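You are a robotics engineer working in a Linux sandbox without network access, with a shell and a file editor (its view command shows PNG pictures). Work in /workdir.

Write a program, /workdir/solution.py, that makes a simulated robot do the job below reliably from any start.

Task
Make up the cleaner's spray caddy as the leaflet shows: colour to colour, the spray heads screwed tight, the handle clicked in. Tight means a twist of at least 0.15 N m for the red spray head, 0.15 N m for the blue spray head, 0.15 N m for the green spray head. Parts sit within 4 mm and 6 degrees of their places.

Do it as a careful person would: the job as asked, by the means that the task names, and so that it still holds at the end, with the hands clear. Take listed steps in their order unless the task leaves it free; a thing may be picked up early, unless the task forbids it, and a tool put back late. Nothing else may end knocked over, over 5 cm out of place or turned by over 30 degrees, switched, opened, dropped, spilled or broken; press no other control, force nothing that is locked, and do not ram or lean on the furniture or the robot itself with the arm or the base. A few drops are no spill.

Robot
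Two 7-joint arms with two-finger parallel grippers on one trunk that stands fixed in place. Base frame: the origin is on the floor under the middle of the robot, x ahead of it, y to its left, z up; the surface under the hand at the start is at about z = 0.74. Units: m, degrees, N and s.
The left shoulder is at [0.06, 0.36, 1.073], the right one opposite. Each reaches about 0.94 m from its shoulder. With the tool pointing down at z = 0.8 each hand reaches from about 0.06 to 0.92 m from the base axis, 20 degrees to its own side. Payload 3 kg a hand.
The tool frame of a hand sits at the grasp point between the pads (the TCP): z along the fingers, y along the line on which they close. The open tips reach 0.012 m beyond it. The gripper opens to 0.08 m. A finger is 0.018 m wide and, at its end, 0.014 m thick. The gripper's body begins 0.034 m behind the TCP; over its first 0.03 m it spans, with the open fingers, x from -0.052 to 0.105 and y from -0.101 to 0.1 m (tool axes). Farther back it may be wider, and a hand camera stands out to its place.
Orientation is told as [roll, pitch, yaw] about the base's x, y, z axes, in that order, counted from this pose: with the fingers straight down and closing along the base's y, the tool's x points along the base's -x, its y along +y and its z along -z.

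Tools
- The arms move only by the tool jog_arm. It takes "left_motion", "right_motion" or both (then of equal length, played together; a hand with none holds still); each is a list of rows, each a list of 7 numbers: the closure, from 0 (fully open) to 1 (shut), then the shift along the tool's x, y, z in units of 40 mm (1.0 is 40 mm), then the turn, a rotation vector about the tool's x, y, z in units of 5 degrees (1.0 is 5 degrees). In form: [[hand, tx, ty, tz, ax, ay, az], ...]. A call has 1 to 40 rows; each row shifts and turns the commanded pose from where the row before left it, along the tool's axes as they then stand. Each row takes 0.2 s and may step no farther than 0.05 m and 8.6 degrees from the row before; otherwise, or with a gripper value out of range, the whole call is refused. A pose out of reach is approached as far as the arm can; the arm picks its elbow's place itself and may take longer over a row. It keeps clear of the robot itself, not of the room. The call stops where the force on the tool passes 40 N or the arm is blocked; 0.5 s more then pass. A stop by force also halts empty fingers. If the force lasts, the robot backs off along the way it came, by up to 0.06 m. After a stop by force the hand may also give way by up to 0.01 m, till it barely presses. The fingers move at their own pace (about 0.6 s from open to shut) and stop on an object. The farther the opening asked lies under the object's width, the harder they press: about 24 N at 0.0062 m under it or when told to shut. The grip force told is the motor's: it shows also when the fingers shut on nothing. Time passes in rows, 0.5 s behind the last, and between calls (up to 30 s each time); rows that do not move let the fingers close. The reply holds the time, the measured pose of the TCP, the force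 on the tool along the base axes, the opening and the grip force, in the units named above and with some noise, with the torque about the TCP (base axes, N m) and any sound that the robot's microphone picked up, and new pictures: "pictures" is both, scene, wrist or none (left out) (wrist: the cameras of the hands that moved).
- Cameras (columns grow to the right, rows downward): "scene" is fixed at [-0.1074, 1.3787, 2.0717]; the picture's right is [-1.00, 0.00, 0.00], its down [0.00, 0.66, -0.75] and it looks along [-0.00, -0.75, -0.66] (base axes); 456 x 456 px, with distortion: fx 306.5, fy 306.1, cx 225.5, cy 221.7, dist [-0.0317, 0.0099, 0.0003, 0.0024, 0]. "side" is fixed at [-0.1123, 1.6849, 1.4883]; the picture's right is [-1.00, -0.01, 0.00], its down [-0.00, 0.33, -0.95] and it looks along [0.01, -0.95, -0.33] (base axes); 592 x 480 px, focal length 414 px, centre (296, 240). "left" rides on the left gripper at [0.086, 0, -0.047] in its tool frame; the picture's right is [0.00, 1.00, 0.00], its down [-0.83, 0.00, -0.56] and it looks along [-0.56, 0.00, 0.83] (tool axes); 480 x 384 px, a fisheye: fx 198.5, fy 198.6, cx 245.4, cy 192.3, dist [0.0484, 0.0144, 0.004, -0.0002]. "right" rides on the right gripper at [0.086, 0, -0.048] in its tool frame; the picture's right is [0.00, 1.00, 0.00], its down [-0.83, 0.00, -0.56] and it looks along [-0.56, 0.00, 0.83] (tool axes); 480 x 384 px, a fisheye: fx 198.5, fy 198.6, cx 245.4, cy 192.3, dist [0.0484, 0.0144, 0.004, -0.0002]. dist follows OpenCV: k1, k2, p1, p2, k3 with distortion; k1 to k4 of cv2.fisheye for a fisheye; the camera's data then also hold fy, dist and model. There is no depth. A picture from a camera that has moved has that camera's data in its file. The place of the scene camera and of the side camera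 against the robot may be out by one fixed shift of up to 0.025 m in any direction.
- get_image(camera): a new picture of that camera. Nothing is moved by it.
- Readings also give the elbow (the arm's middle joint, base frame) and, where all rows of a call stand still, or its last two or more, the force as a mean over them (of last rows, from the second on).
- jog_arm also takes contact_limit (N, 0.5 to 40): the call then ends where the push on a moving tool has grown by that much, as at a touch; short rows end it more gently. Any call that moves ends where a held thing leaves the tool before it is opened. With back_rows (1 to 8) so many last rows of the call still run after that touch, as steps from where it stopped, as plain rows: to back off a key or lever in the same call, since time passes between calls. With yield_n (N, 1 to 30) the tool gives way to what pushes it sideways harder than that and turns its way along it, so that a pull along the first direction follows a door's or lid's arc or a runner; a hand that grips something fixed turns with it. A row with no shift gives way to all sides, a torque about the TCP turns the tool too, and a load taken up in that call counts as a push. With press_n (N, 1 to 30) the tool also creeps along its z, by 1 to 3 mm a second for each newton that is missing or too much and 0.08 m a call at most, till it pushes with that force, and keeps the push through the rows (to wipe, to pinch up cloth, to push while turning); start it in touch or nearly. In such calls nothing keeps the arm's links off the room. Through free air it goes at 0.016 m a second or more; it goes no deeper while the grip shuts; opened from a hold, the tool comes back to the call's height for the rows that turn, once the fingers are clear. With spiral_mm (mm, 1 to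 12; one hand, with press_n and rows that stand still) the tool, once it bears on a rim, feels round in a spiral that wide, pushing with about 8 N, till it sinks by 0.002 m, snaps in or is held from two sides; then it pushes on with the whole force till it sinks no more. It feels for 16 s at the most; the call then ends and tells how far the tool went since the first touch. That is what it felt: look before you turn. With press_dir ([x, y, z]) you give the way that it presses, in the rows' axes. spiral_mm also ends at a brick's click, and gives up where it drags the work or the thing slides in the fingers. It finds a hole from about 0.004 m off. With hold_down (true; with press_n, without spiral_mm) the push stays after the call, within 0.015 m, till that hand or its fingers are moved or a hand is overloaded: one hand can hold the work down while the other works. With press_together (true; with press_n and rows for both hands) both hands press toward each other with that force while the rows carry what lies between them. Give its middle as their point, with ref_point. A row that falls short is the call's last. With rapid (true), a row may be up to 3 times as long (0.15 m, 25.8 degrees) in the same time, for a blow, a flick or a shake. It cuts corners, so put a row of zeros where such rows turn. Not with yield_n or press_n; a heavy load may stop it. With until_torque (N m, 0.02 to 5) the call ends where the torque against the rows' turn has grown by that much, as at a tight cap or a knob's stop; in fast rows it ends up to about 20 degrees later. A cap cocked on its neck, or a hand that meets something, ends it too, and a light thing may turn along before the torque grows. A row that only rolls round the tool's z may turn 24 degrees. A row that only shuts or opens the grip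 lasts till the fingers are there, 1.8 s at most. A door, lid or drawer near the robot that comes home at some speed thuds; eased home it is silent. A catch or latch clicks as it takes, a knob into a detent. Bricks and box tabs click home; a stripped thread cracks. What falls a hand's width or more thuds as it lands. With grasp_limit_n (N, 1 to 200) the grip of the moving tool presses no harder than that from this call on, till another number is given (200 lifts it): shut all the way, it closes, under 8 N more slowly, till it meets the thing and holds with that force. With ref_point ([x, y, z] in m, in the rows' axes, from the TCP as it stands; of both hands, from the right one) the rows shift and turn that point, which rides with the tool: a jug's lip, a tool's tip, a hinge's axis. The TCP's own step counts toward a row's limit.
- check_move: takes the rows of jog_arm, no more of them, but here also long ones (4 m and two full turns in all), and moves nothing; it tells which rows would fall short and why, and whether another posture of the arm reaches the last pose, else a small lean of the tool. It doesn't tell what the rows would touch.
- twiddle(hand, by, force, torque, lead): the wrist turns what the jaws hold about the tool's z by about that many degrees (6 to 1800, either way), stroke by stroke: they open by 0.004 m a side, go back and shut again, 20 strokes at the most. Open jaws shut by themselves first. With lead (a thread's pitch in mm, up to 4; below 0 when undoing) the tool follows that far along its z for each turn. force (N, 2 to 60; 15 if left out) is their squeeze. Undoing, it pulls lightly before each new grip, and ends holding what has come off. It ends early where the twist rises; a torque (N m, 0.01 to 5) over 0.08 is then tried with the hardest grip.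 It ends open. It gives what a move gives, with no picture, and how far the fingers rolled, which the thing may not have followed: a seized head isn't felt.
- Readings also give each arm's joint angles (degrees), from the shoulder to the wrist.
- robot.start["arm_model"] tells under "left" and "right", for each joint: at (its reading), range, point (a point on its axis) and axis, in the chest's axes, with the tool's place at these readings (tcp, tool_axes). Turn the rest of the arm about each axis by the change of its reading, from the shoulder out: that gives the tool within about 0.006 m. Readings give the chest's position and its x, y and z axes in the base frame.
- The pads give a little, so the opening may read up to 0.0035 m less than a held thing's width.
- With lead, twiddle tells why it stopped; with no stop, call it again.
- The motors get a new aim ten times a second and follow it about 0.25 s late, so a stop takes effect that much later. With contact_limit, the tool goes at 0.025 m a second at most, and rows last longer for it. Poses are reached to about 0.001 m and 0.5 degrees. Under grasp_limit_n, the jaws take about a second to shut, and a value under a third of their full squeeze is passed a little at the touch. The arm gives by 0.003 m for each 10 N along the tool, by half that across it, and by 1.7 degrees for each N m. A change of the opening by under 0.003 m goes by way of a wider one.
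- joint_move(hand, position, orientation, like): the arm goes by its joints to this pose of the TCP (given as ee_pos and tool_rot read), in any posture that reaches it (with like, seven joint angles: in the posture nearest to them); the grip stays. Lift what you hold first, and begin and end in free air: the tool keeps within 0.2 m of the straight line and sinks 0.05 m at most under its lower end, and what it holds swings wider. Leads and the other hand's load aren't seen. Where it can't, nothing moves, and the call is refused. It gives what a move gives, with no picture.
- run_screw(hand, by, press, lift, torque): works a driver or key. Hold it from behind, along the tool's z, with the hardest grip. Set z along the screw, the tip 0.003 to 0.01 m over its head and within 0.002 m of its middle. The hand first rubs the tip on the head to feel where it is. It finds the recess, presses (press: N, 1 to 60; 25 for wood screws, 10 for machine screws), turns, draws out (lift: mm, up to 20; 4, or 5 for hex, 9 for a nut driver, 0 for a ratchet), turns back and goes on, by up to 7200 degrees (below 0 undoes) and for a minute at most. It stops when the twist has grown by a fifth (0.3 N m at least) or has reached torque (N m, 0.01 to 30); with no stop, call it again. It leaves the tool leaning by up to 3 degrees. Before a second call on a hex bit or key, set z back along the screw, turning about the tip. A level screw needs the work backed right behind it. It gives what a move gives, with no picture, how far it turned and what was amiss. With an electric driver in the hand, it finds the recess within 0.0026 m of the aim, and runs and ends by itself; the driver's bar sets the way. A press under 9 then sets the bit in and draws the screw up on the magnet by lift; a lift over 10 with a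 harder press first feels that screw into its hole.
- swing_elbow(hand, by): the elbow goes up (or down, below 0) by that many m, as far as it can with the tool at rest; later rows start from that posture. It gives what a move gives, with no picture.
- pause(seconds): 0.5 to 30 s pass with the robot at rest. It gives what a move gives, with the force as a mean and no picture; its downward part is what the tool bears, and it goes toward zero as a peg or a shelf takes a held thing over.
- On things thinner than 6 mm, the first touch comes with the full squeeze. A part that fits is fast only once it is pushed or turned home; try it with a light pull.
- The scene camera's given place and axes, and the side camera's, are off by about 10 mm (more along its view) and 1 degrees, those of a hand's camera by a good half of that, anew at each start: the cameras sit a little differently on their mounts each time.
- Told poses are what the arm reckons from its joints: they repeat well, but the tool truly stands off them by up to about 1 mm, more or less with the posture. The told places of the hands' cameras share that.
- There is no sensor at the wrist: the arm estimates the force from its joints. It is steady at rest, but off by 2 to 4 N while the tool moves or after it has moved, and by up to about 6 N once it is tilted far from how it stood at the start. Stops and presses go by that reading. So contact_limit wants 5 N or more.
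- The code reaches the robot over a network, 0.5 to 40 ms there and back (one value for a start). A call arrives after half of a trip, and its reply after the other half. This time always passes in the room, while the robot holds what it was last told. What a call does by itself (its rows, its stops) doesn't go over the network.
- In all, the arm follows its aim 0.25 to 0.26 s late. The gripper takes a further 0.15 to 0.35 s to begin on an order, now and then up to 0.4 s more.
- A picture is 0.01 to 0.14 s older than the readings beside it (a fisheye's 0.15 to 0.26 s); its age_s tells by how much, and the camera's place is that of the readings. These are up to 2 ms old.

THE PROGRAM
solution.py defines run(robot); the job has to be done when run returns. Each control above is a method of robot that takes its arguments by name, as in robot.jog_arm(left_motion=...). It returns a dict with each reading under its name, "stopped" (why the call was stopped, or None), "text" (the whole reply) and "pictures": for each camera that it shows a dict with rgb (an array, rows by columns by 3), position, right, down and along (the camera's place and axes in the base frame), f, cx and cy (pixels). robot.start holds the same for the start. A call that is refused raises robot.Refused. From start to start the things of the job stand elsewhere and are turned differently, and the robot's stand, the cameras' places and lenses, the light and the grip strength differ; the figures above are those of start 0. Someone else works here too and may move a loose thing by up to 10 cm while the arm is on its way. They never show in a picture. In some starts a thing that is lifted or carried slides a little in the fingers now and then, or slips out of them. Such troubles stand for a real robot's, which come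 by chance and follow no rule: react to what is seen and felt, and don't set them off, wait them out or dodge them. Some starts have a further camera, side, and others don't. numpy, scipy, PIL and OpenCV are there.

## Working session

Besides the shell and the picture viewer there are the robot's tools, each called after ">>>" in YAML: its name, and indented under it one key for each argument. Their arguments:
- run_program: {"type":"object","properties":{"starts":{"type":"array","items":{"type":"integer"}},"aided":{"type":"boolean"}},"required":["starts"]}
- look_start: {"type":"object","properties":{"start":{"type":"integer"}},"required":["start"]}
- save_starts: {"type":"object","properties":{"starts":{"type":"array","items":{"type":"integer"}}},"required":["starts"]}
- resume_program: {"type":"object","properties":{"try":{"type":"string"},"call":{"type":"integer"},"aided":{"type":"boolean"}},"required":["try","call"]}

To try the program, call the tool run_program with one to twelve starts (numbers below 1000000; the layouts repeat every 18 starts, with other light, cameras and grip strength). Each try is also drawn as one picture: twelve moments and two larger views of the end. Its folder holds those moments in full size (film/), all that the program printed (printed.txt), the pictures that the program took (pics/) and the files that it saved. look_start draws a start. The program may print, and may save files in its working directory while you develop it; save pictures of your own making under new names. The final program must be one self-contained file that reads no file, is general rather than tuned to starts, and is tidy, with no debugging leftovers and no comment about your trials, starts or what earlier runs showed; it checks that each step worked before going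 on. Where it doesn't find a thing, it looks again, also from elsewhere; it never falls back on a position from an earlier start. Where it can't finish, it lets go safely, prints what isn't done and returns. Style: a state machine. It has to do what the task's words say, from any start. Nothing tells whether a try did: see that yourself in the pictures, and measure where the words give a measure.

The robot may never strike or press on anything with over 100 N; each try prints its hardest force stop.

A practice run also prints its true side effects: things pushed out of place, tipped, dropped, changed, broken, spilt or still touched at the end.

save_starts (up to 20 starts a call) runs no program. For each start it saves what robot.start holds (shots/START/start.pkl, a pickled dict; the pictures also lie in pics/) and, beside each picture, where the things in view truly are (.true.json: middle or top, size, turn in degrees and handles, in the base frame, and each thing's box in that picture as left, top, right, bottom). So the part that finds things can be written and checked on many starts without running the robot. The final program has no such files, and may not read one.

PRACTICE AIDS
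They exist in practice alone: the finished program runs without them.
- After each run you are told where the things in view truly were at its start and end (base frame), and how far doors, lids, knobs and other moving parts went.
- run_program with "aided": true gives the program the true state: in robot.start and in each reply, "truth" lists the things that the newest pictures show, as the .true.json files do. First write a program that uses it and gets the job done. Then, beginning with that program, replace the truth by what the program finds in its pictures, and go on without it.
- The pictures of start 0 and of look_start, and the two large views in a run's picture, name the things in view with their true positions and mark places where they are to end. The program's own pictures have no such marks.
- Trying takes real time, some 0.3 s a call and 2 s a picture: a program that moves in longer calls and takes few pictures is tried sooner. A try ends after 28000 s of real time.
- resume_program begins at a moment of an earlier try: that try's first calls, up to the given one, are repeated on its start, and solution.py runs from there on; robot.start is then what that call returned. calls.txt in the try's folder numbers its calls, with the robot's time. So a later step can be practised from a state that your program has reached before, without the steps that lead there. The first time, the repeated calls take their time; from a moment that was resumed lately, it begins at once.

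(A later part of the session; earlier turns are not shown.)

```bash
cd /workdir/dev; cat src/20_vision.py
```

```text
# ------------------------------------------------------------------------------------ vision

FAINT = ("pale", None)  # paints that hardly stand out from the table
DARK = ("black", "dark")
GAMMA = 2.2
FIELD_OF_VIEW = 1.1  # radians from the camera's axis


def ramp(value, low, high):
    return np.clip((value - low) / (high - low), 0, 1)


def likeness(paint, colours):
    """How much colours look like a paint, from 0 to 1. The table's colour is (1, 1, 1)."""
    red, green, blue = np.moveaxis(np.log(np.maximum(colours, 0) + 0.06), -1, 0)
    light = colours.max(axis=-1)
    if paint == "red":
        return ramp(red - green + 0.6 * (blue - green) * (blue < green), 0.2, 0.45)
    if paint == "green":
        return ramp(np.minimum(green - red, 2 * (green - blue)), 0.1, 0.32)
    if paint == "blue":
        return ramp(np.minimum(blue - red, 2 * (blue - green)), 0.33, 0.6)
    if paint == "yellow":
        return ramp(green - blue - np.abs(red - green), 0.35, 0.65) * ramp(light, 0.35, 0.55)
    if paint == "brown":
        return ramp(red - blue, 0.2, 0.85) * ramp(np.abs(red - green - 0.42), 0.32, 0.12)
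    plain = ramp(np.abs(red - green), 0.3, 0.15)
    if paint == "grey":
        return plain * ramp(light, 0.95, 0.8) * ramp(np.abs(blue - red - 0.22), 0.19, 0.11)
    plain *= ramp(np.abs(blue - red), 0.5, 0.3)
    if paint in ("black", "dark"):
        return plain * ramp(light, 0.55, 0.38)
    return plain * ramp(light, 0.35, 0.55)


class Thing:
    """A shape at a pose, which is None while the thing has not been found."""

    def __init__(self, name, shape, pose=None):
        self.name, self.shape, self.pose = name, shape, pose

    def at(self, pose):
        return Thing(self.name, self.shape, pose)

    @property
    def middle(self):
        return carry(self.pose, self.shape.middle)

    @property
    def lean(self):
        return angle_between(self.pose[:3, 2], Z)

    @property
    def shows_from(self):
        """The height below which a rack may hide the thing."""
        return TABLE + self.shape.rack if self.shape.rack and self.lean < 20 else 0.0

    def distance(self, points):
        return self.shape.distance(carry(inverse(self.pose), points))

    def depths(self, pieces, eye, points):
        """Like `depths`, for some of this thing's pieces."""
        found = np.full(len(points), np.inf)
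        middle = self.middle - eye
        near = middle @ middle - (unit(points - eye) @ middle) ** 2 < self.shape.radius ** 2
        if pieces and near.any():
            found[near] = depths(pieces, self.pose, eye, points[near])
        return found


def depths(pieces, pose, eye, points):
    """Where the lines of sight to points meet the pieces at this pose: 0 at the eye, 1 at the point."""
    rays = (points - eye) @ pose[:3, :3]
    origin = carry(inverse(pose), eye)
    return np.min([piece.hit(origin, rays) for piece in pieces], axis=0)


class View:
    """A picture of a hand's fisheye camera, with the hand as it stood.

    Its colours count from that of the table, as it shows between the known `things`.
    """

    def __init__(self, picture, arm, things):
        self.arm, self.reckoned = arm, arm.reckoned
        self.focal = np.array([picture["f"], picture["fy"]])
        self.centre = np.array([picture["cx"], picture["cy"]]) - 0.5
        self.lens = np.r_[picture["dist"][::-1], 1]
        rgb = np.asarray(picture["rgb"], np.float32)
        self.size = np.array(rgb.shape[1::-1])
        self.hand = hand_solids(round(arm.opening / MM))
        self.mask_hand()
        seen = rgb[self.unexplained(things)][::7]
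        low, high = np.percentile(seen.min(axis=1), (60, 90))
        white = np.median(seen[(seen.min(axis=1) >= low) & (seen.min(axis=1) <= high)], axis=0)
        self.colours = rgb / np.maximum(white, 1)

    def mask_hand(self):
        """Mark the pixels that the gripper's body leaves free, and those that the fingers do too."""
        self.field = np.zeros(self.size[::-1], np.uint8)
        radius = self.focal[0] * FIELD_OF_VIEW * np.polyval(self.lens, FIELD_OF_VIEW ** 2)
        cv2.circle(self.field, self.centre.astype(int), int(radius), 1, -1)
        cv2.rectangle(self.field, (0, 0), self.size - 1, 0, 5)
        self.field[self.silhouette(self.hand[4:5], self.tool, 3)] = 0
        self.open_field = (self.field > 0) & ~self.silhouette(self.hand[:4], self.tool, 3)

    @property
    def tool(self):
        return self.arm.bias @ self.reckoned

    @property
    def camera(self):
        return self.tool @ self.arm.mount

    @property
    def eye(self):
        return self.camera[:3, 3]

    def project(self, points):
        local = carry(inverse(self.camera), points)
        radius = np.sqrt(local[..., 0] ** 2 + local[..., 1] ** 2) + 1e-12
        angle = np.minimum(np.arctan2(radius, local[..., 2]), 1.6)
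        scale = angle * np.polyval(self.lens, angle ** 2) / radius
        return self.centre + self.focal * local[..., :2] * scale[..., None]

    def silhouette(self, solids, pose, margin):
        mask = np.zeros(self.size[::-1], np.uint8)
        for solid in solids:
            points = carry(pose, solid.outline(carry(inverse(pose), self.eye))[0])
            if len(points) > 2:
                pixels = self.project(points)
                around = pixels - self.project(points.mean(axis=0))
                cv2.fillPoly(mask, [pixels[np.argsort(heading(around.T))].round().astype(np.int32)], 1)
        return cv2.dilate(mask, None, iterations=margin) > 0

    def unexplained(self, things):
        """The pixels that show neither the hand nor one of the things."""
        pixels = self.open_field.copy()
        for thing in things:
            pixels &= ~self.silhouette(thing.shape.solids, thing.pose, 2)
        return pixels if pixels.sum() > 1000 else self.open_field

    def read(self, image, pixels):
        """An image's values at the nearest pixels."""
        columns, rows = ((pixels[..., i] + 0.5).clip(0, self.size[i] - 1).astype(int) for i in (0, 1))
        return image[..., rows, columns]

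    def sample(self, pixels):
        """Colours between the pixels."""
        if not pixels.size:
            return np.zeros((*pixels.shape[:-1], 3))
        grid = pixels.reshape(len(pixels), -1, 2).astype(np.float32)
        colours = cv2.remap(self.colours, grid, None, cv2.INTER_CUBIC, borderMode=cv2.BORDER_REPLICATE)
        return colours.reshape(*pixels.shape[:-1], 3)

    def sees(self, points, others=()):
        seen = self.read(self.field, self.project(points)) > 0
        seen[seen] = depths(self.hand[:4], self.tool, self.eye, points[seen]) > 0.99
        for other in others:
            seen[seen] = other.depths(other.shape.solids, self.eye, points[seen]) > 0.99
        return seen

    def stands_out(self, paint, points, others):
        """Which points have nothing behind them that looks like the paint."""
        alike = DARK if paint in DARK else (paint,)
        free = np.isinf(depths(self.hand[:2], self.tool, self.eye, points)) | (paint not in DARK)
        for other in others:
            pieces = [piece for piece in other.shape.pieces if piece.paint in alike]
            free &= np.isinf(other.depths(pieces, self.eye, points))
        return free

    def outlines(self, thing, others):
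        """For each piece of a thing: its paint, its outline where in sight, and the way out.

        A top face that is seen at a glancing angle mirrors the light and shows no paint.
        """
        shape, axes = thing.shape, thing.pose[:3, :3]
        eye = carry(inverse(thing.pose), self.eye)
        for piece in shape.pieces:
            points, outward, faces = piece.outline(eye)
            free = np.ones(len(points), bool)
            for solid in shape.solids:
                if solid is piece:
                    continue
                if solid.paint == piece.paint:
                    free &= np.isinf(solid.hit(eye, points + MM * outward - eye))
                free &= solid.hit(eye, points - eye) > 0.99
            glare = ((faces @ axes[2] > 0.6) & ((faces * unit(eye - points)).sum(axis=1) < 0.52))[free]
            points, outward = carry(thing.pose, points[free]), outward[free] @ axes.T
            seen = self.sees(points, others) & (points[:, 2] > thing.shows_from)
            if piece in shape.solids and piece.paint not in FAINT and seen.any():
                seen &= self.stands_out(piece.paint, points + 1.5 * MM * outward, others)
            for paint, some in ((piece.paint, seen & ~glare), (None, seen & glare)):
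                if some.any():
                    yield paint, points[some], outward[some]

    def edges(self, paint, points, outward, reach):
        """Look for a paint's edge within `reach` pixels of outline points.

        Returns how far out it lies (pixels), how plain it is (0 to 1), by how many pixels the
        outline goes out for each m that its point moves, and how much the point counts: a short
        side of the outline tells nearly as much as a long one.
        """
        pixels = self.project(points)
        slopes = (self.project(points[:, None] + 1e-5 * np.eye(3)) - pixels[:, None]) / 1e-5
        along = np.einsum("ni,nij->nj", np.cross(points - self.eye, outward), slopes)
        normal = unit(along[:, ::-1] * (1, -1))
        steps = np.arange(-reach - 2, reach + 3)
        line = pixels[:, None] + steps[:, None] * normal[:, None]
        outer, inner = (self.sample(line + side * normal[:, None]).clip(0) for side in (0.8, -0.8))
        strength = np.linalg.norm(outer ** GAMMA - inner ** GAMMA, axis=-1)
        before, here, after = strength[:, 1:-3], strength[:, 2:-2], strength[:, 3:-1]
        change = (outer - inner)[:, 2:-2]
        contrast = np.linalg.norm(change, axis=-1)
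        if paint == "dark":
            fitting = ramp(change.mean(axis=-1), 0.01, 0.08)
        elif paint in FAINT:
            fitting = 0.5 * ramp(contrast, 0.04, 0.2)
        else:
            inside = likeness(paint, self.sample(line))
            fitting = ramp(inside[:, :-4] - inside[:, 4:], 0.05, 0.6) * ramp(contrast, 0.02, 0.2)
        merit = (here >= before) * (here > after) * fitting
        rank = merit * np.sqrt(contrast) * np.exp(-0.5 * (steps[2:-2] / reach) ** 2)
        best = np.arange(len(points)), rank.argmax(axis=1)
        bend = np.minimum((before - 2 * here + after)[best], -1e-6)
        offset = best[1] - reach + np.clip(0.5 * (before - after)[best] / bend, -0.5, 0.5)
        length = 1 / ramp(cdist(pixels, pixels), 1.5, 0).sum(axis=1)
        worth = 8 * length / (4 + ramp(normal @ normal.T, 0.7, 0.95) @ length)
        return offset, merit[best], np.einsum("nij,nj->ni", slopes, normal), worth

    def measure(self, thing, others, reach):
        """All outline points of a thing with what `edges` finds for them; None if out of sight."""
        found = [(points, np.full(len(points), paint not in FAINT), *self.edges(paint, points, outward, reach))
                 for paint, points, outward in self.outlines(thing, others)]
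        return [np.concatenate(column) for column in zip(*found)] or None


def twist(amounts):
    return shift(amounts[:3] * MM) @ turn(amounts[3:])


def twist_slopes(frame, points, slopes):
    """Slopes against a point's motion, as slopes against a twist (mm, degrees) of a frame."""
    moments = np.cross(points - frame[:3, 3], slopes)
    return np.c_[slopes @ frame[:3, :3] * MM, np.radians(moments @ frame[:3, :3])]


ARM_ERROR = np.array([0.4, 0.4, 0.4, 0.1, 0.1, 0.1])
MOUNT_ERROR, BIAS_ERROR = [0.1, 0.1, 0.1, 0.6, 0.6, 0.6], [1, 1, 1]


def fit(thing, views, freedom, others=(), reaches=(6, 4, 3, 2, 2), frame=None, arms=()):
    """Move a thing till its outline lies on the edges in the views. Returns the share that does.

    `freedom` tells how far it may shift (mm) along and turn about the axes of `frame` (unless
    given: the base's axes at its middle). Mount and bias of `arms` are fitted along with it.
    """
    frame = shift(thing.middle) if frame is None else frame
    start = inverse(frame) @ thing.pose
    settings = [(arm.mount, arm.bias) for arm in arms]
    stiffness = np.diag(np.r_[freedom, (MOUNT_ERROR + BIAS_ERROR) * len(arms)].clip(1e-3) ** -2.0)
    amounts = np.zeros(len(stiffness))
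    share = 0.0
    for reach in reaches:
        systems, marks = [], []
        for view in views:
            measured = view.measure(thing, others, reach)
            if measured:
                points, bold, offset, merit, slopes, worth = measured
                hand = twist_slopes(view.tool, points, slopes)
                matrix = np.hstack([twist_slopes(frame, points, slopes)]
                                   + [-np.c_[hand, slopes * MM] * (arm is view.arm) for arm in arms])
                slack = hand * ARM_ERROR * (len(views) > 1)
                leeway = np.maximum(1.2, 0.8 * MM * np.linalg.norm(slopes, axis=1))
                systems.append((matrix, slack, offset, merit * worth * (1.2 / leeway) ** 2, np.zeros(6)))
                marks.append((bold * worth, merit > 0.15, leeway))
        if not systems:
            return 0.0
        step = np.zeros(len(amounts))
        for scale in (0.6 * reach, 0.35 * reach, 0.25 * reach):
            normal, pull = stiffness.copy(), -stiffness @ amounts
            for matrix, slack, offset, merit, error in systems:
                rest = offset - matrix @ step
                weight = merit / (1 + ((rest - slack @ error) / scale) ** 2) ** 2
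                give = np.linalg.solve(np.eye(6) + slack.T * weight @ slack, slack.T * weight)
                error[:] = give @ rest
                weighted = matrix.T * weight - matrix.T * weight @ slack @ give
                normal += weighted @ matrix
                pull += weighted @ offset
            step = np.linalg.solve(normal, pull)
        amounts += step
        thing.pose = frame @ twist(amounts[:6]) @ start
        for arm, (mount, bias), change in zip(arms, settings, amounts[6:].reshape(-1, 9)):
            arm.adjust(twist(change[:6]) @ mount, shift(change[6:] * MM) @ bias)
        worth, plain, leeway = map(np.concatenate, zip(*marks))
        miss = np.concatenate([offset - matrix @ step - slack @ error
                               for matrix, slack, offset, _, error in systems])
        share = worth @ (plain * ramp(np.abs(miss) / leeway, 1.5, 0.6)) / (worth.sum() + 3)
    return share
```

```bash
cd /workdir/dev; cat src/30_search.py
```

```text
# ------------------------------------------------------------------------------------ search

SEARCH_AREA = ((0.22, 1.05), (-0.6, 0.6))
ON_TABLE = np.array([10, 10, 0, 0, 0, 10])
GOOD_MATCH, SURE_MATCH = 0.6, 0.9


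def lattice(*axes):
    return np.stack(np.meshgrid(*axes, indexing="ij"), axis=-1)


class Evidence:
    """What the views say for and against a paint at points, leaving out what is known."""

    def __init__(self, paint, views, others):
        self.maps = {}
        for view in views:
            alike = likeness(paint, view.colours)
            yes, no = alike * view.open_field, (1 - alike) * view.open_field
            if paint == "black":  # the robot and the floor are dark too, but far bigger
                blobs, _ = ndimage.label(cv2.dilate(alike, None) > 0.3)
                cores = cv2.erode((blobs > 0).astype(np.uint8), None, iterations=14) > 0
                yes[np.isin(blobs, blobs[cores])] = no[np.isin(blobs, blobs[cores])] = 0
            for other in others:
                shape = other.shape
                no[view.silhouette(shape.solids, other.pose, 1)] *= 0.4
                same = [piece for piece in shape.pieces
                        if paint in (shape.key, piece.paint) or (paint, piece.paint) == ("black", "grey")]
                yes[view.silhouette(same, other.pose, 2)] = 0
            self.maps[view] = np.array([yes, no], np.float32)

    def spots(self, shape, upright, count):
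        """The places where most of the paint is, at the heights where the shape would have it."""
        pitch = 8 * MM
        painted = shape.skin[shape.paints == shape.key, 2]
        low, high = np.percentile(painted, (40, 99)) if upright else (pitch, 0.08)
        points = lattice(*(np.arange(*span, pitch) for span in SEARCH_AREA),
                         TABLE + np.arange(high, low - MM, -pitch))
        yes, no = sum(view.read(maps, view.project(points)) for view, maps in self.maps.items())
        density = ndimage.gaussian_filter((yes / (yes + no + 1)) ** 3, max(1, shape.radius / 0.06))
        peaks = (density == ndimage.maximum_filter(density, (7, 7, 21))) & (density > 0.003)
        return points[peaks][np.argsort(-density[peaks])[:count]]

    def cover(self, views, points, normals):
        """For each row of points on a surface, how much of the paint is seen there."""
        yes, no = sum(view.read(self.maps[view], view.project(points))
                      * (normals @ unit(view.eye - points[0, 0])).clip(0) for view in views).mean(axis=-1)
        return yes / (yes + no + 0.05)


def nearest_views(views, point, count, others=()):
    seeing = [view for view in views if view.sees(point[None], others)[0]]
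    return sorted(seeing, key=lambda view: np.linalg.norm(view.eye - point))[:count]


def spread_out(points, count):
    """The indices of so many points, far from one another."""
    chosen, distance = [0], np.inf
    while len(chosen) < count:
        distance = np.minimum(distance, np.linalg.norm(points - points[chosen[-1]], axis=1))
        chosen.append(distance.argmax())
    return chosen


def guesses(shape, rest, spot, evidence):
    """Rough poses of a shape in one rest near a spot, each with its cover, the likeliest first."""
    views = nearest_views(evidence.maps, spot, 8)
    if not views:
        return []
    normals = shape.normals @ rest[:3, :3].T
    painted, pale = (np.flatnonzero((shape.paints == paint) & (normals[:, 2] > -0.5))
                     for paint in (shape.key, "pale"))
    centre = carry(rest, shape.skin[painted]).mean(axis=0) * (1, 1, 0)
    points = carry(rest, shape.skin) - centre
    painted, pale = painted[spread_out(points[painted], 60)], pale[len(pale) % 40::40]
    span = (shape.period or 1) if rest is shape.rests[0] else 360
    leads = np.array([(*spot[:2], TABLE, yaw) for yaw in range(0, span, 45)])
    spread = np.array([0.25 * shape.radius, 0.25 * shape.radius, 8 * MM, 20])
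    random = np.random.default_rng(0)
    for tries in (400, 300, 200, 150, 100, 100, 100):
        noise = random.normal(size=(len(leads), tries // len(leads), 4)) * spread
        noise[:, 0] = 0
        trials = (leads[:, None] + noise).reshape(-1, 4)
        trials[:, :2] = trials[:, :2].clip(spot[:2] - 0.5 * shape.radius, spot[:2] + 0.5 * shape.radius)
        trials[:, 2] = trials[:, 2].clip(TABLE)
        turns = Rotation.from_euler("z", -trials[:, 3:], degrees=True).as_matrix()
        cover = sum(weight * evidence.cover(views, points[some] @ turns + trials[:, None, :3],
                                            normals[some] @ turns)
                    for weight, some in ((1, painted), (-len(pale) / 50, pale)) if len(some))
        cover -= 1.5 * (trials[:, 2] - TABLE)
        kept = []
        while len(kept) < (6 if tries > 200 else 3) and cover.max() > -1:
            best = cover.argmax()
            kept.append((cover[best], trials[best]))
            cover[np.abs(wrap((trials[:, 3] - trials[best, 3]) * 360 / span)) <= 30 * 360 / span] = -1
        leads = np.array([trial for _, trial in kept])
        spread *= 0.65
    return [(share, shift(trial[:3]) @ turn(trial[3] * Z) @ shift(-centre) @ rest)
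            for share, trial in kept if share > kept[0][0] - 0.1]


def paint_samples(thing, views, others, steepness=0.3):
    """How much a thing's key paint shows at each of the points where it should."""
    painted = thing.shape.paints == thing.shape.key
    points = carry(thing.pose, thing.shape.skin[painted])
    normals = thing.shape.normals[painted] @ thing.pose[:3, :3].T
    found = []
    for view in views:
        facing = (unit(view.eye - points) * normals).sum(axis=1) > steepness
        facing &= points[:, 2] > thing.shows_from
        seen = points[facing][view.sees(points[facing] + MM * normals[facing], [thing, *others])]
        found += likeness(thing.shape.key, view.sample(view.project(seen))).tolist()
    return found


def has_gone(thing, views, others):
    samples = paint_samples(thing, views, others)
    return len(samples) > 40 and np.mean(samples) < 0.25


def match(thing, views, others, outline_share):
    """How well the views bear out a thing at its pose, from 0 to 1."""
    samples = paint_samples(thing, views, others)
    return min(1, outline_share / 0.8) * min(1, sum(samples) / (len(samples) + 3) / 0.5)


def refine(thing, views, others):
    """Fit a thing closely to views from several sides, and say how well it matches."""
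    shape = thing.shape
    share = fit(thing, views, [8, 8, 8, 4, 4, 8], others, (8, 6, 4, 3, 2))
    for rest in shape.rests:
        tilt = swing(thing.pose[:3, :3] @ rest[2, :3], Z)
        level = turn(tilt, thing.middle) @ thing.pose
        gap = carry(level, shape.corners)[:, 2].min() - TABLE
        if np.linalg.norm(tilt) < 4 and abs(gap) < 3 * MM and not thing.shows_from:
            thing.pose = shift(-gap * Z) @ level
            share = fit(thing, views, [3, 3, 0.3, 0, 0, 3], others, (3, 2))
    return match(thing, views, others, share)


def fit_in_hand(thing, grip, view, others):
    """Fit a held thing. Returns how well it matches, and its pose.

    Most likely it sits as it did; it may have slid down between the pads, and least likely it
    has swung about them.
    """

    def attempt(drop, swung, freedom, reaches):
        trial = thing.at(raised(view.tool @ turn(swung * Y) @ grip, -drop * MM))
        share = fit(trial, [view], freedom, others, reaches, view.tool)
        samples = paint_samples(trial, [view], others, steepness=0.52)
        distance, angle = apart(trial.pose @ inverse(grip), view.tool)
        doubt = 0.06 * (drop > 0) + 2 * distance + 0.1 * ramp(angle, 1, 5)
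        return share * (sum(samples) + 20) / (len(samples) + 20) - doubt, trial.pose

    found = [attempt(drop, 0, [1, 0.3, 1 + (drop > 0), 0.6, 0.5, 0.8], (7, 5, 3, 2, 2))
             for drop in range(0, 17, 4)]
    if max(score for score, _ in found) < 0.7:
        found += [attempt(drop, swung, [3, 0.5, 4, 1, 5, 0.8], (12, 8, 5, 3, 2, 2))
                  for drop in (1, 7, 13) for swung in (0, -7, 7, -15, 15, -25, 25)]
    return max(found, key=lambda result: result[0])


def candidates(shape, views, others, hint):
    """Poses worth a closer look: the hint, then upright ones, then all others."""
    if hint is not None:
        yield hint
    evidence = Evidence(shape.key, views, others)
    for upright, rests in ((True, shape.rests[:1]), (False, shape.rests[1:])):
        rough = [guess for spot in evidence.spots(shape, upright, 8) for rest in rests
                 for guess in guesses(shape, rest, spot, evidence)]
        yield from (pose for cover, pose in sorted(rough, key=lambda guess: -guess[0])[:12] if cover > 0.2)


def search(thing, views, others, hint=None):
    """Look for a thing all over the views. Returns the best match and its pose."""
    best = 0.0, None
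    for pose in candidates(thing.shape, views, others, hint):
        trial = thing.at(pose)
        near = nearest_views(views, trial.middle, 6, others)
        score = refine(trial, near, others) if len(near) > 1 else 0.0
        if score > best[0]:
            best = score, trial.pose
        if score > SURE_MATCH:
            break
    return best


def mount_by_pads(arm, views):
    """The camera's pose on the hand, moved so that the open finger pads lie where it shows them."""
    view = views[0]
    light = np.percentile([view.colours.mean(axis=-1) for view in views], 70, axis=0)
    arm.adjust(arm.told_mount, np.eye(4))
    blobs, count = ndimage.label(light < 0.48)
    sizes = np.bincount(blobs.ravel())
    padlike = [blob for blob in range(1, count + 1) if 500 < sizes[blob] < 2500]
    middles = np.reshape(ndimage.center_of_mass(blobs > 0, blobs, padlike), (-1, 2))[:, ::-1]
    if len(middles) < 2:
        raise Trouble(f"the {arm.side} camera does not show its finger pads")
    for _ in range(4):
        pixels = view.project(carry(view.tool, PADS))
        seen = middles[cKDTree(middles).query(pixels)[1]]
        slopes = [(view.project(carry(view.tool, PADS - MM * axis)) - pixels).ravel() / MM for axis in (X, Y, Z)]
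        arm.mount = shift(np.linalg.lstsq(np.transpose(slopes), (seen - pixels).ravel(), rcond=None)[0]) @ arm.mount
    return arm.mount


def calibrate(caddy, views):
    """Find the caddy together with how the cameras sit on the hands. Returns how well it matches."""
    arms = list(dict.fromkeys(view.arm for view in views))
    mounts = [mount_by_pads(arm, [view for view in views if view.arm is arm]) for arm in arms]
    for view in views:
        view.mask_hand()
    evidence = Evidence(CADDY.key, views, ())
    rough = [guess for spot in evidence.spots(CADDY, True, 2)
             for guess in guesses(CADDY, CADDY.rests[0], spot, evidence)]
    if not rough:
        return 0.0
    _, pose = max(rough, key=lambda guess: guess[0])
    results = []
    for half_turn in (0, 180):
        caddy.pose = shift([*pose[:2, 3], TABLE]) @ turn((heading(pose[:3, 0]) + half_turn) * Z)
        for arm, mount in zip(arms, mounts):
            arm.adjust(mount, np.eye(4))
        share = fit(caddy, views, [20, 20, 0.3, 0, 0, 10], (), (14, 10, 6, 4, 3, 2, 2), arms=arms)
        results.append((share, caddy.pose, [(arm.mount, arm.bias) for arm in arms]))
    share, caddy.pose, settings = max(results, key=lambda result: result[0])
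    for arm, setting in zip(arms, settings):
        arm.adjust(*setting)
    return match(caddy, views, (), share)


def table_masks(view):
    """The pixels that have another colour than the table, that have its colour, and that surely
    show it, as they lie in a wide, even stretch."""
    colours = cv2.GaussianBlur(view.colours, None, 1.0)
    light = colours.mean(axis=-1)
    plain = (np.ptp(colours, axis=-1) < 0.2 * (light + 0.1)) & (light > 0.45)
    slope = cv2.morphologyEx(light, cv2.MORPH_GRADIENT, np.ones((3, 3)))
    even = plain & (slope < max(0.05, 3 * np.median(slope[view.open_field])))
    stretches, _ = ndimage.label(ndimage.binary_erosion(even, iterations=2))
    wide = (np.bincount(stretches.ravel()) > 500)[stretches] & (stretches > 0)
    return np.array([~plain, plain, plain & ndimage.binary_dilation(wide, iterations=5)])


def low_clutter(views, things):
    """Points on the other low things: the space on the table through which no table is seen."""
    pitch = 4 * MM
    masks = [table_masks(view) & view.unexplained(things) for view in views]
    points = lattice(*(np.arange(*span, pitch) for span in SEARCH_AREA), TABLE + pitch * np.arange(1, 21))
    filled = np.zeros(points.shape[:3], bool)
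    standing = np.ones(points.shape[:2], bool)
    for level in range(points.shape[2]):
        other, plain, table = sum(view.read(mask, view.project(points[standing, level])).astype(int)
                                  for view, mask in zip(views, masks))
        standing[standing] = (plain < 2) | (table < 1) if level else (other >= 3 + plain) & (table < 2)
        filled[..., level] = standing
    return points[filled & ~ndimage.binary_erosion(filled)]


def leaflets(views, things):
    """The leaflets that lean at the back of the table, found where their print agrees in all views."""
    pitch = 6 * MM
    feet, sides = np.arange(0.65, 1.1, pitch), np.arange(-0.6, 1.0, pitch)
    sheet = carry(LEAFLET_LEAN, lattice(np.arange(0.02, 0.26, pitch), sides, [0])[:, :, 0])
    total, squares, count = np.zeros((3, len(feet), *sheet.shape[:2]))
    for view in views:
        pixels = view.project(sheet + lattice(feet, [0], [TABLE]))
        light = view.read(cv2.GaussianBlur(view.colours.mean(axis=-1), None, 1.5), pixels)
        seen = ndimage.minimum_filter1d(view.read(view.unexplained(things), pixels), 5)
        ink = seen * np.tanh(10 * (light - ndimage.uniform_filter1d(light, 5)))
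        total, squares, count = total + ink, squares + ink ** 2, count + seen
    agreement = (total ** 2 - squares - 0.2 * (squares + 0.02 * count) * (count - 1)) / (count ** 2 + 4)
    agreement = agreement.sum(axis=1).clip(-0.5, 1.5)
    offsets = np.arange(-37, 38)
    found = []
    for _ in range(2):
        sums = [sum(np.roll(agreement, (round(offset * np.radians(yaw)), -offset), (0, 1))
                    for offset in offsets) for yaw in range(-8, 9)]
        yaw, foot, side = np.unravel_index(np.argmax(sums), np.shape(sums))
        if np.max(sums) > 14:
            pose = shift([feet[foot], sides[side], TABLE]) @ turn((yaw - 8) * Z)
            found.append(Thing("leaflet", LEAFLET, pose))
            agreement[:, np.abs(sides - sides[side]) < 0.26] = -100
    return found
```

```bash
cd /workdir/dev; cat src/40_arm.py src/50_plan.py
```

```text
# -------------------------------------------------------------------------------------- arms

FULL_OPENING = 0.08
UPPER_ARM, FOREARM, WRIST_OFFSET, HAND_LENGTH = 0.3266, 0.3928, 0.088, 0.207
LONGEST_STRETCH = 0.712
WIDEST_TWIST, WIDEST_ROLL = 130, 152
SETTLE_ROWS = 4
OUT_OF_REACH = "a pose was out of reach"

Posture = namedtuple("Posture", "stretch twist bend roll elbow wrist")
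Load = namedtuple("Load", "thing grasp grip origin")  # grip: the thing's pose in the tool's frame


class Arm:
    """One arm with its gripper and camera. `aim` is the pose that the motors were last told."""

    def __init__(self, robot, side, readings):
        self.robot, self.side, self.readings = robot, side, readings
        self.outward = 1 if side == "left" else -1
        self.shoulder = np.add(readings["chest position"], readings["arm_model"][side]["point"][0])
        self.parking = tool_pose([0.36, 0.52 * self.outward, 1.1])
        picture = readings["pictures"][side]
        camera = shift(picture["position"])
        camera[:3, :3] = np.c_[picture["right"], picture["down"], picture["along"]]
        self.mount = self.told_mount = inverse(self.reckoned) @ camera
        self.bias = np.eye(4)  # the shift from where the arm reckons its tool to where it is
        self.aim = self.pose
        self.closure = float(np.clip(1 - self.opening / FULL_OPENING, 0, 1))
        self.settled = True
        self.load = None
        self.heard = ""
        self.refused = []  # poses that turned out to be beyond the arm

    def reading(self, name):
        return self.readings[f"{self.side}_{name}"]

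    @property
    def reckoned(self):
        roll, pitch, yaw = self.reading("tool_rot")
        return tool_pose(self.reading("ee_pos"), yaw, pitch) @ turn(-roll * X)

    @property
    def pose(self):
        return self.bias @ self.reckoned

    def adjust(self, mount, bias):
        self.aim = bias @ inverse(self.bias) @ self.aim
        self.mount, self.bias = mount, bias

    @property
    def opening(self):
        return self.reading("gripper_width")

    @property
    def roll(self):
        return (self.reading("joint angles")[6] + 45) * self.outward

    def posture(self, pose):
        """The arm at a tool pose with its elbow up. Twist, bend and roll are the angles of its
        last three joints; roll counts from the middle of its range."""
        axis = pose[:3, 2]
        flange = pose[:3, 3] - HAND_LENGTH * axis
        offset = across(unit((flange - self.shoulder) * (1, 1, 0)), axis)
        for _ in range(3):
            wrist = flange - WRIST_OFFSET * offset
            stretch = np.linalg.norm(wrist - self.shoulder)
            along = (wrist - self.shoulder) / stretch
            out = (UPPER_ARM ** 2 - FOREARM ** 2 + stretch ** 2) / (2 * stretch)
            up = np.sqrt(max(UPPER_ARM ** 2 - out ** 2, 0))
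            elbow = self.shoulder + out * along + up * across(Z, along)
            forearm = unit(wrist - elbow)
            above = across(elbow - self.shoulder, forearm)
            spindle = unit(forearm - 0.215 * above)
            offset = across(spindle + 0.3 * offset, axis)
        twist = angle_between(np.cross(offset, axis), np.cross(above, forearm))
        bend = np.degrees(np.arctan2(spindle @ offset, spindle @ axis))
        roll = np.degrees(np.arctan2(np.cross(offset, pose[:3, 0]) @ axis, -offset @ pose[:3, 0]))
        return Posture(stretch, twist, bend, wrap(roll + 45 * self.outward), elbow, wrist)

    def reaches(self, pose):
        posture = self.posture(pose)
        return (0.25 < posture.stretch < LONGEST_STRETCH and abs(posture.roll) < WIDEST_ROLL
                and posture.twist < WIDEST_TWIST and posture.bend > -12
                and not any(np.allclose(pose, other, atol=0.02) for other in self.refused))

    def drawn_in(self, pose, spare=0.0):
        """The pose, moved level towards the shoulder until the arm is long enough for it."""
        step = shift(5 * MM * unit((self.shoulder - pose[:3, 3]) * (1, 1, 0)))
        while self.posture(pose).stretch > LONGEST_STRETCH - spare:
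            pose = step @ pose
        return pose

    def coordinates(self, pose):
        """Position, lean and yaw; going straight in these keeps the last joint within range."""
        roll = self.posture(pose).roll
        distance, angle = apart(pose, self.aim)
        if distance < 0.3 and angle < 20:
            roll = wrap(roll, self.roll)
        lean = swing(-Z, pose[:3, 2])
        about = heading(pose[:3, 3] - self.shoulder) + roll - 45 * self.outward
        return np.r_[pose[:3, 3], lean, wrap(heading(-(turn(-lean) @ pose)[:3, 0]), about)]

    def line(self, start, goal, step=0.045):
        """The poses, one a row, that lead from start to goal. Between two very different leans the
        tool passes through upright, so that the wrist does not turn over."""
        a, b = self.coordinates(start), self.coordinates(goal)
        count = int(max(np.linalg.norm((b - a)[:3]) / step, np.linalg.norm((b - a)[3:]) / 8.4)) + 1
        dip = min(np.linalg.norm(lean[3:6]) for lean in (a, b, (b - a) / 1.5)) > 20
        while True:
            path = np.linspace(a, b, count + 1)
            path[:, 3:6] *= 1 - dip * np.sin(np.linspace([0], np.pi, count + 1)) ** 2
            poses = [shift(c[:3]) @ turn(c[3:6]) @ turn(c[6] * Z) @ FINGERS_DOWN for c in path]
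            if all(apart(p, q)[1] < 8.5 for p, q in zip(poses, poses[1:])):
                return poses[1:]
            count += 1

    def rows(self, poses):
        steps = [inverse(a) @ b for a, b in zip([self.aim, *poses], poses)]
        return [np.r_[self.closure, step[:3, 3] / 0.04, rotation_of(step) / 5].round(7).tolist()
                for step in steps]

    def call(self, control, **arguments):
        try:
            reply = getattr(self.robot, control)(**arguments)
        except self.robot.Refused as refusal:
            raise Trouble(f"{control} was refused: {refusal}") from refusal
        self.readings.update(reply)
        self.heard += str(reply.get("heard") or "")
        return reply

    def jog(self, poses, **limits):
        """Go through the poses. Returns why the arm stopped short, or None."""
        self.settled = False
        for first in range(0, len(poses), 40):
            some = poses[first:first + 40]
            reply = self.call("jog_arm", **{f"{self.side}_motion": self.rows(some)}, **limits)
            if reply["stopped"] or "approached as far as" in reply["text"]:
                self.aim = self.pose
                return reply["stopped"] or OUT_OF_REACH
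            self.aim = some[-1]
        return None

    def follow(self, poses, settle=False):
        """Go through the poses in free air."""
        stopped = self.jog(poses + poses[-1:] * (SETTLE_ROWS if settle else 0))
        distance, angle = apart(self.pose, poses[-1])
        if distance > 1.3 * MM or angle > 0.7:
            self.aim = self.pose
        self.check_load()
        if distance > 6 * MM or angle > 3:
            if stopped == OUT_OF_REACH:
                self.refused.append(poses[-1])
            raise Trouble(f"the {self.side} arm did not get there: {stopped or 'it was held back'}")
        self.settled = settle

    def raise_elbow(self):
        """The elbow drifts as the hand moves about; the plans count on its being up."""
        sag = self.posture(self.aim).elbow[2] - self.reading("elbow")[2]
        if sag > 0.025:
            with contextlib.suppress(Trouble):
                self.call("swing_elbow", hand=self.side, by=float(sag))

    def unwind(self):
        """Bring an arm whose wrist has turned over back to its usual posture, high over the table."""
        if abs(wrap(self.roll - self.posture(self.pose).roll)) > 70:
            high = self.drawn_in(tool_pose([*self.pose[:2, 3], 1.15]), 0.05)
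            self.jog(self.line(self.aim, shift((high - self.aim)[:3, 3]) @ self.aim))
            self.call("joint_move", hand=self.side, position=high[:3, 3].tolist(),
                      orientation=[0, 0, 0], like=[0, 10, 0, 100, 0, 70, 0])
            self.aim = self.pose

    def move(self, goal, step=0.02, settle=False):
        self.follow(self.line(self.aim, goal, step), settle)

    def push(self, offset, force, step=2 * MM):
        """Go straight and slowly until the tool meets this force. Returns whether it did."""
        start = self.aim
        stopped = self.jog(self.line(start, shift(offset) @ start, step), contact_limit=force)
        if stopped and "row's line" in stopped:
            way = unit(offset)
            self.aim = shift(way * (way @ (self.pose - start)[:3, 3])) @ start
        self.check_load()
        return bool(stopped)

    def set_opening(self, opening):
        closure = float(np.clip(1 - opening / FULL_OPENING, 0, 1))
        if abs(closure - self.closure) > 0.01:
            self.closure = closure
            self.jog([self.aim] * 3)

    def holds(self):
        return self.load is not None and self.opening > 0.5 * self.load.grasp.width

    def check_load(self):
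        if self.load:
            self.load.thing.pose = self.pose @ self.load.grip
            if not self.holds():
                raise Trouble(f"the {self.load.thing.name} has slipped out of the fingers")

    def release(self):
        opening, self.load = self.load.grasp.opening, None
        self.set_opening(opening)

    def accepts(self, *goals):
        """Whether the robot's own check finds the way through these poses within reach."""
        poses = []
        for start, goal in zip([self.aim, *goals], goals):
            poses += self.line(start, goal)[::-1][::5][::-1]
        try:
            reply = self.robot.check_move(**{f"{self.side}_motion": self.rows(poses)})
        except self.robot.Refused:
            return False
        return "fall short" not in reply["text"]

    def look(self, things):
        if not self.settled:
            self.call("pause", seconds=0.5)
            self.settled = True
        return View(self.robot.get_image(camera=self.side)["pictures"][self.side], self, things)


# ---------------------------------------------------------------------------------- planning

APPROACH = 0.055  # the straight way along the fingers into and out of a grasp
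HOVER = 0.025  # how high over its hole or the table a thing is lined up
LEAST_GAP, AMPLE_GAP = -MM, 25 * MM  # shapes and clutter are drawn a little too big

Option = namedtuple("Option", "cost pose")
Plan = namedtuple("Plan", "cost arm grasp start end final")


class Grasp:
    """The tool's pose in the frame of the thing that it holds, with a `cost` for using it.

    The jaws come `play` mm wider than the thing and, where room is short, turned by `skew`: they
    square the thing up as they close. `fits` tells whether a thing held so can be put in its
    place, and `slide` how far it is left to slide down its hole by itself.
    """

    def __init__(self, tool, width, cost=0.0, play=16, skew=0, fits=True, slide=0):
        self.tool, self.width, self.cost = tool, width * MM, cost
        self.taking = turn(skew * Z, tool[:3, 3]) @ tool
        self.opening = min((width + play) * MM, FULL_OPENING)
        self.skew, self.fits, self.slide = skew, fits, slide * MM


def grasps(point, closing, width, pitches, short=0, sides=(-90, 90), **kind):
    """Grasps at a point (mm), pitched to either side about the line on which the jaws close, with
    the camera on either side. The TCP stays `short` mm before the point."""
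    return [Grasp(shift(np.multiply(point, MM)) @ turn(pitch * closing)
                  @ tool_pose(short * MM * Z, heading(closing) + side), width, **kind)
            for pitch in np.unique([pitches, np.negative(pitches)]) for side in sides]


def backed_off(tool, distance=APPROACH):
    return tool @ shift(-distance * Z)


def raised(pose, height):
    return shift(height * Z) @ pose


def twins(shape, pose):
    """The poses in which a shape looks the same."""
    return [pose @ turn(angle * Z) for angle in range(0, 360, shape.period or 15)]


class Obstacles:
    """Points on all that the hand and its load have to keep clear of."""

    def __init__(self, things, clutter=np.zeros((0, 3)), wall=np.inf):
        self.wall = wall
        points = np.vstack([clutter, *(carry(thing.pose, thing.shape.cloud) for thing in things)])
        self.points = points[np.argsort(points[:, 2])]
        self.tree = cKDTree(self.points)

    def gap(self, solids, pose):
        """How near solids at a pose come to the points, up to AMPLE_GAP."""

        def within(points, low, high):
            for axis in range(3):
                values = points[:, axis]
                points = points[(values > low[axis] - AMPLE_GAP) & (values < high[axis] + AMPLE_GAP)]
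            return points

        corners = carry(pose, np.vstack([solid.corners for solid in solids]))
        first = np.searchsorted(self.points[:, 2], corners[:, 2].min() - AMPLE_GAP)
        near = carry(inverse(pose), within(self.points[first:], corners.min(axis=0), corners.max(axis=0)))
        if not len(near):
            return AMPLE_GAP
        return min(solid.distance(within(near, *solid.bounds)).min(initial=AMPLE_GAP) for solid in solids)

    def clearance(self, solids, pose):
        """Like `gap`, with the table and the wall counted in."""
        corners = carry(pose, np.vstack([solid.corners for solid in solids]))
        room = min(corners[:, 2].min() - TABLE - 3 * MM, self.wall - corners[:, 0].max())
        return room if room < LEAST_GAP else min(room, self.gap(solids, pose))

    def arm_clearance(self, arm, tool, opening, load=None):
        posture = arm.posture(tool)
        forearm = np.linspace(posture.wrist, posture.elbow, 8)[:4]
        gaps = [min(self.tree.query(forearm, distance_upper_bound=0.1)[0].min(),
                    forearm[:, 2].min() - TABLE) - 0.065,
                self.clearance(hand_solids(round(opening / MM)), tool)]
        if load:
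            gaps.append(self.clearance(load.thing.shape.solids, tool @ load.grip))
        return min(gaps)

    def effort(self, arm, tool, opening, lift):
        """The cost of a grasp or release with the tool here; infinite where it cannot be done."""
        lean = angle_between(tool[:3, 2], -Z)
        ends = [tool, backed_off(tool), raised(tool, lift)]
        if lean > 62 or not all(arm.reaches(pose) for pose in ends):
            return np.inf
        gap = AMPLE_GAP
        for pose in ends + [backed_off(tool, APPROACH / 2)]:
            gap = min(gap, self.arm_clearance(arm, pose, opening))
            if gap < LEAST_GAP:
                return np.inf
        stretch, twisted, _, roll, *_ = arm.posture(ends[2])
        strain = (ramp(stretch, 0.68, 0.72) + ramp(stretch, 0.34, 0.27) + ramp(twisted, 70, 130)
                  + ramp(abs(roll), 130, 160))
        return lean / 40 + 7 * MM / (gap - 2 * LEAST_GAP) + stretch + strain

    def route(self, arm, goal):
        """The rows of a free way for the hand and its load: straight, or up, across and down."""
        start = arm.aim

        def clearance(pose):
            return self.arm_clearance(arm, pose, arm.opening, arm.load)

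        ends = [(pose[:3, 3], clearance(pose)) for pose in (start, goal)]

        def free(pose):
            needed = min(AMPLE_GAP, *(gap + 0.25 * max(0, np.linalg.norm(pose[:3, 3] - end) - 0.1)
                                      + 0.3 * np.linalg.norm((pose[:3, 3] - end)[:2]) for end, gap in ends))
            return clearance(pose) > needed - 1.5 * MM

        if ends[1][1] > 2 * LEAST_GAP:
            for spare, height in itertools.product((0, 0.04, 0.1), np.arange(0.8, 1.2, 0.04)):
                tops = [arm.drawn_in(raised(pose, max(0, height - pose[2, 3])), spare) for pose in (start, goal)]
                legs = list(zip([start, *tops], [*tops, goal]))
                poses = [pose for leg in legs for pose in arm.line(*leg, step=0.02)]
                if (max(arm.posture(pose).stretch for pose in poses) < LONGEST_STRETCH + 3 * MM
                        and all(free(pose) for pose in poses)):
                    pace = 0.03 if arm.load else 0.045
                    return [pose for a, b in legs if not np.allclose(a, b)
                            for pose in [*arm.line(a, b, pace), b]] or [goal]
        raise Trouble(f"there is no free way for the {arm.side} hand")

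    def free_spots(self, count):
        """Places on the table with room around them, where both arms get to."""
        spots = lattice(np.arange(0.44, 0.7, 0.02), np.arange(-0.15, 0.45, 0.02), [TABLE]).reshape(-1, 3)
        room = self.tree.query(spots)[0]
        worth = np.minimum(room, 0.14) - 0.15 * np.linalg.norm(spots[:, :2] - (0.55, 0.15), axis=1)
        chosen = []
        for index in np.argsort(-worth):
            if room[index] > 0.06 and all(np.linalg.norm(spots[index] - spot) > 0.1 for spot in chosen):
                chosen.append(spots[index])
        return chosen[:count]


def options(part, holds, pose, lift, arms, obstacles, final=False):
    """For each arm and grasp, the best twin of a pose to take the part from or to leave it in."""
    found = {}
    for twin, grasp in itertools.product(twins(part.shape, pose), holds):
        tool = raised(twin @ grasp.tool, grasp.slide) if final else twin @ grasp.taking
        if abs(tool[2, 1]) > 0.5 or tool[2, 2] > 0 or (final and not grasp.fits):
            continue
        for arm in arms:
            cost = obstacles.effort(arm, tool, grasp.opening, lift) + grasp.cost / 2 + abs(tool[2, 1])
            if cost < found.get((arm, grasp), Option(np.inf, None)).cost:
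                found[arm, grasp] = Option(cost, twin)
    return found


def plan_move(part, lift, place, arms, obstacles):
    """The next move of a part: to its place, or else to the table, to be taken anew from there."""
    shape = part.shape
    starts = options(part, part.grasps, part.pose, lift, arms, obstacles)
    ends = options(part, part.grasps, place, part.depth + HOVER, arms, obstacles, final=True)

    def plans(final):
        return [Plan(starts[key].cost + ends[key].cost, *key, starts[key].pose, ends[key].pose, final)
                for key in starts if key in ends]

    @lru_cache(maxsize=None)
    def stops():
        easiest = [grasp for _, grasp in sorted(starts, key=lambda key: starts[key].cost)[:6]]
        holds = [grasp for grasp in part.grasps if grasp in easiest or not grasp.cost]
        poses = [shift(spot) @ turn(yaw * Z) @ rest for spot in obstacles.free_spots(2)
                 for yaw in range(0, 360, 45) for rest in shape.rests[bool(shape.rack):3]]
        return [options(part, holds, pose, HOVER, arms, obstacles)
                for pose in poses if obstacles.gap(shape.solids, pose) > 0.01]

    found = plans(True)
    for enough in (7, 14):
        if not starts or any(plan.cost < enough for plan in found):
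            break
        onward, ends = ends, {}
        for stop in stops():
            rest = min((stop[key].cost + onward[key].cost for key in stop if key in onward), default=np.inf)
            for key, option in stop.items():
                if option.cost + rest < ends.get(key, Option(np.inf, None)).cost:
                    ends[key] = Option(option.cost + rest, option.pose)
        found += plans(False)
    if not found:
        raise Trouble(f"no grasp brings the {part.name} to its place")
    return min(found, key=lambda plan: plan.cost)
```

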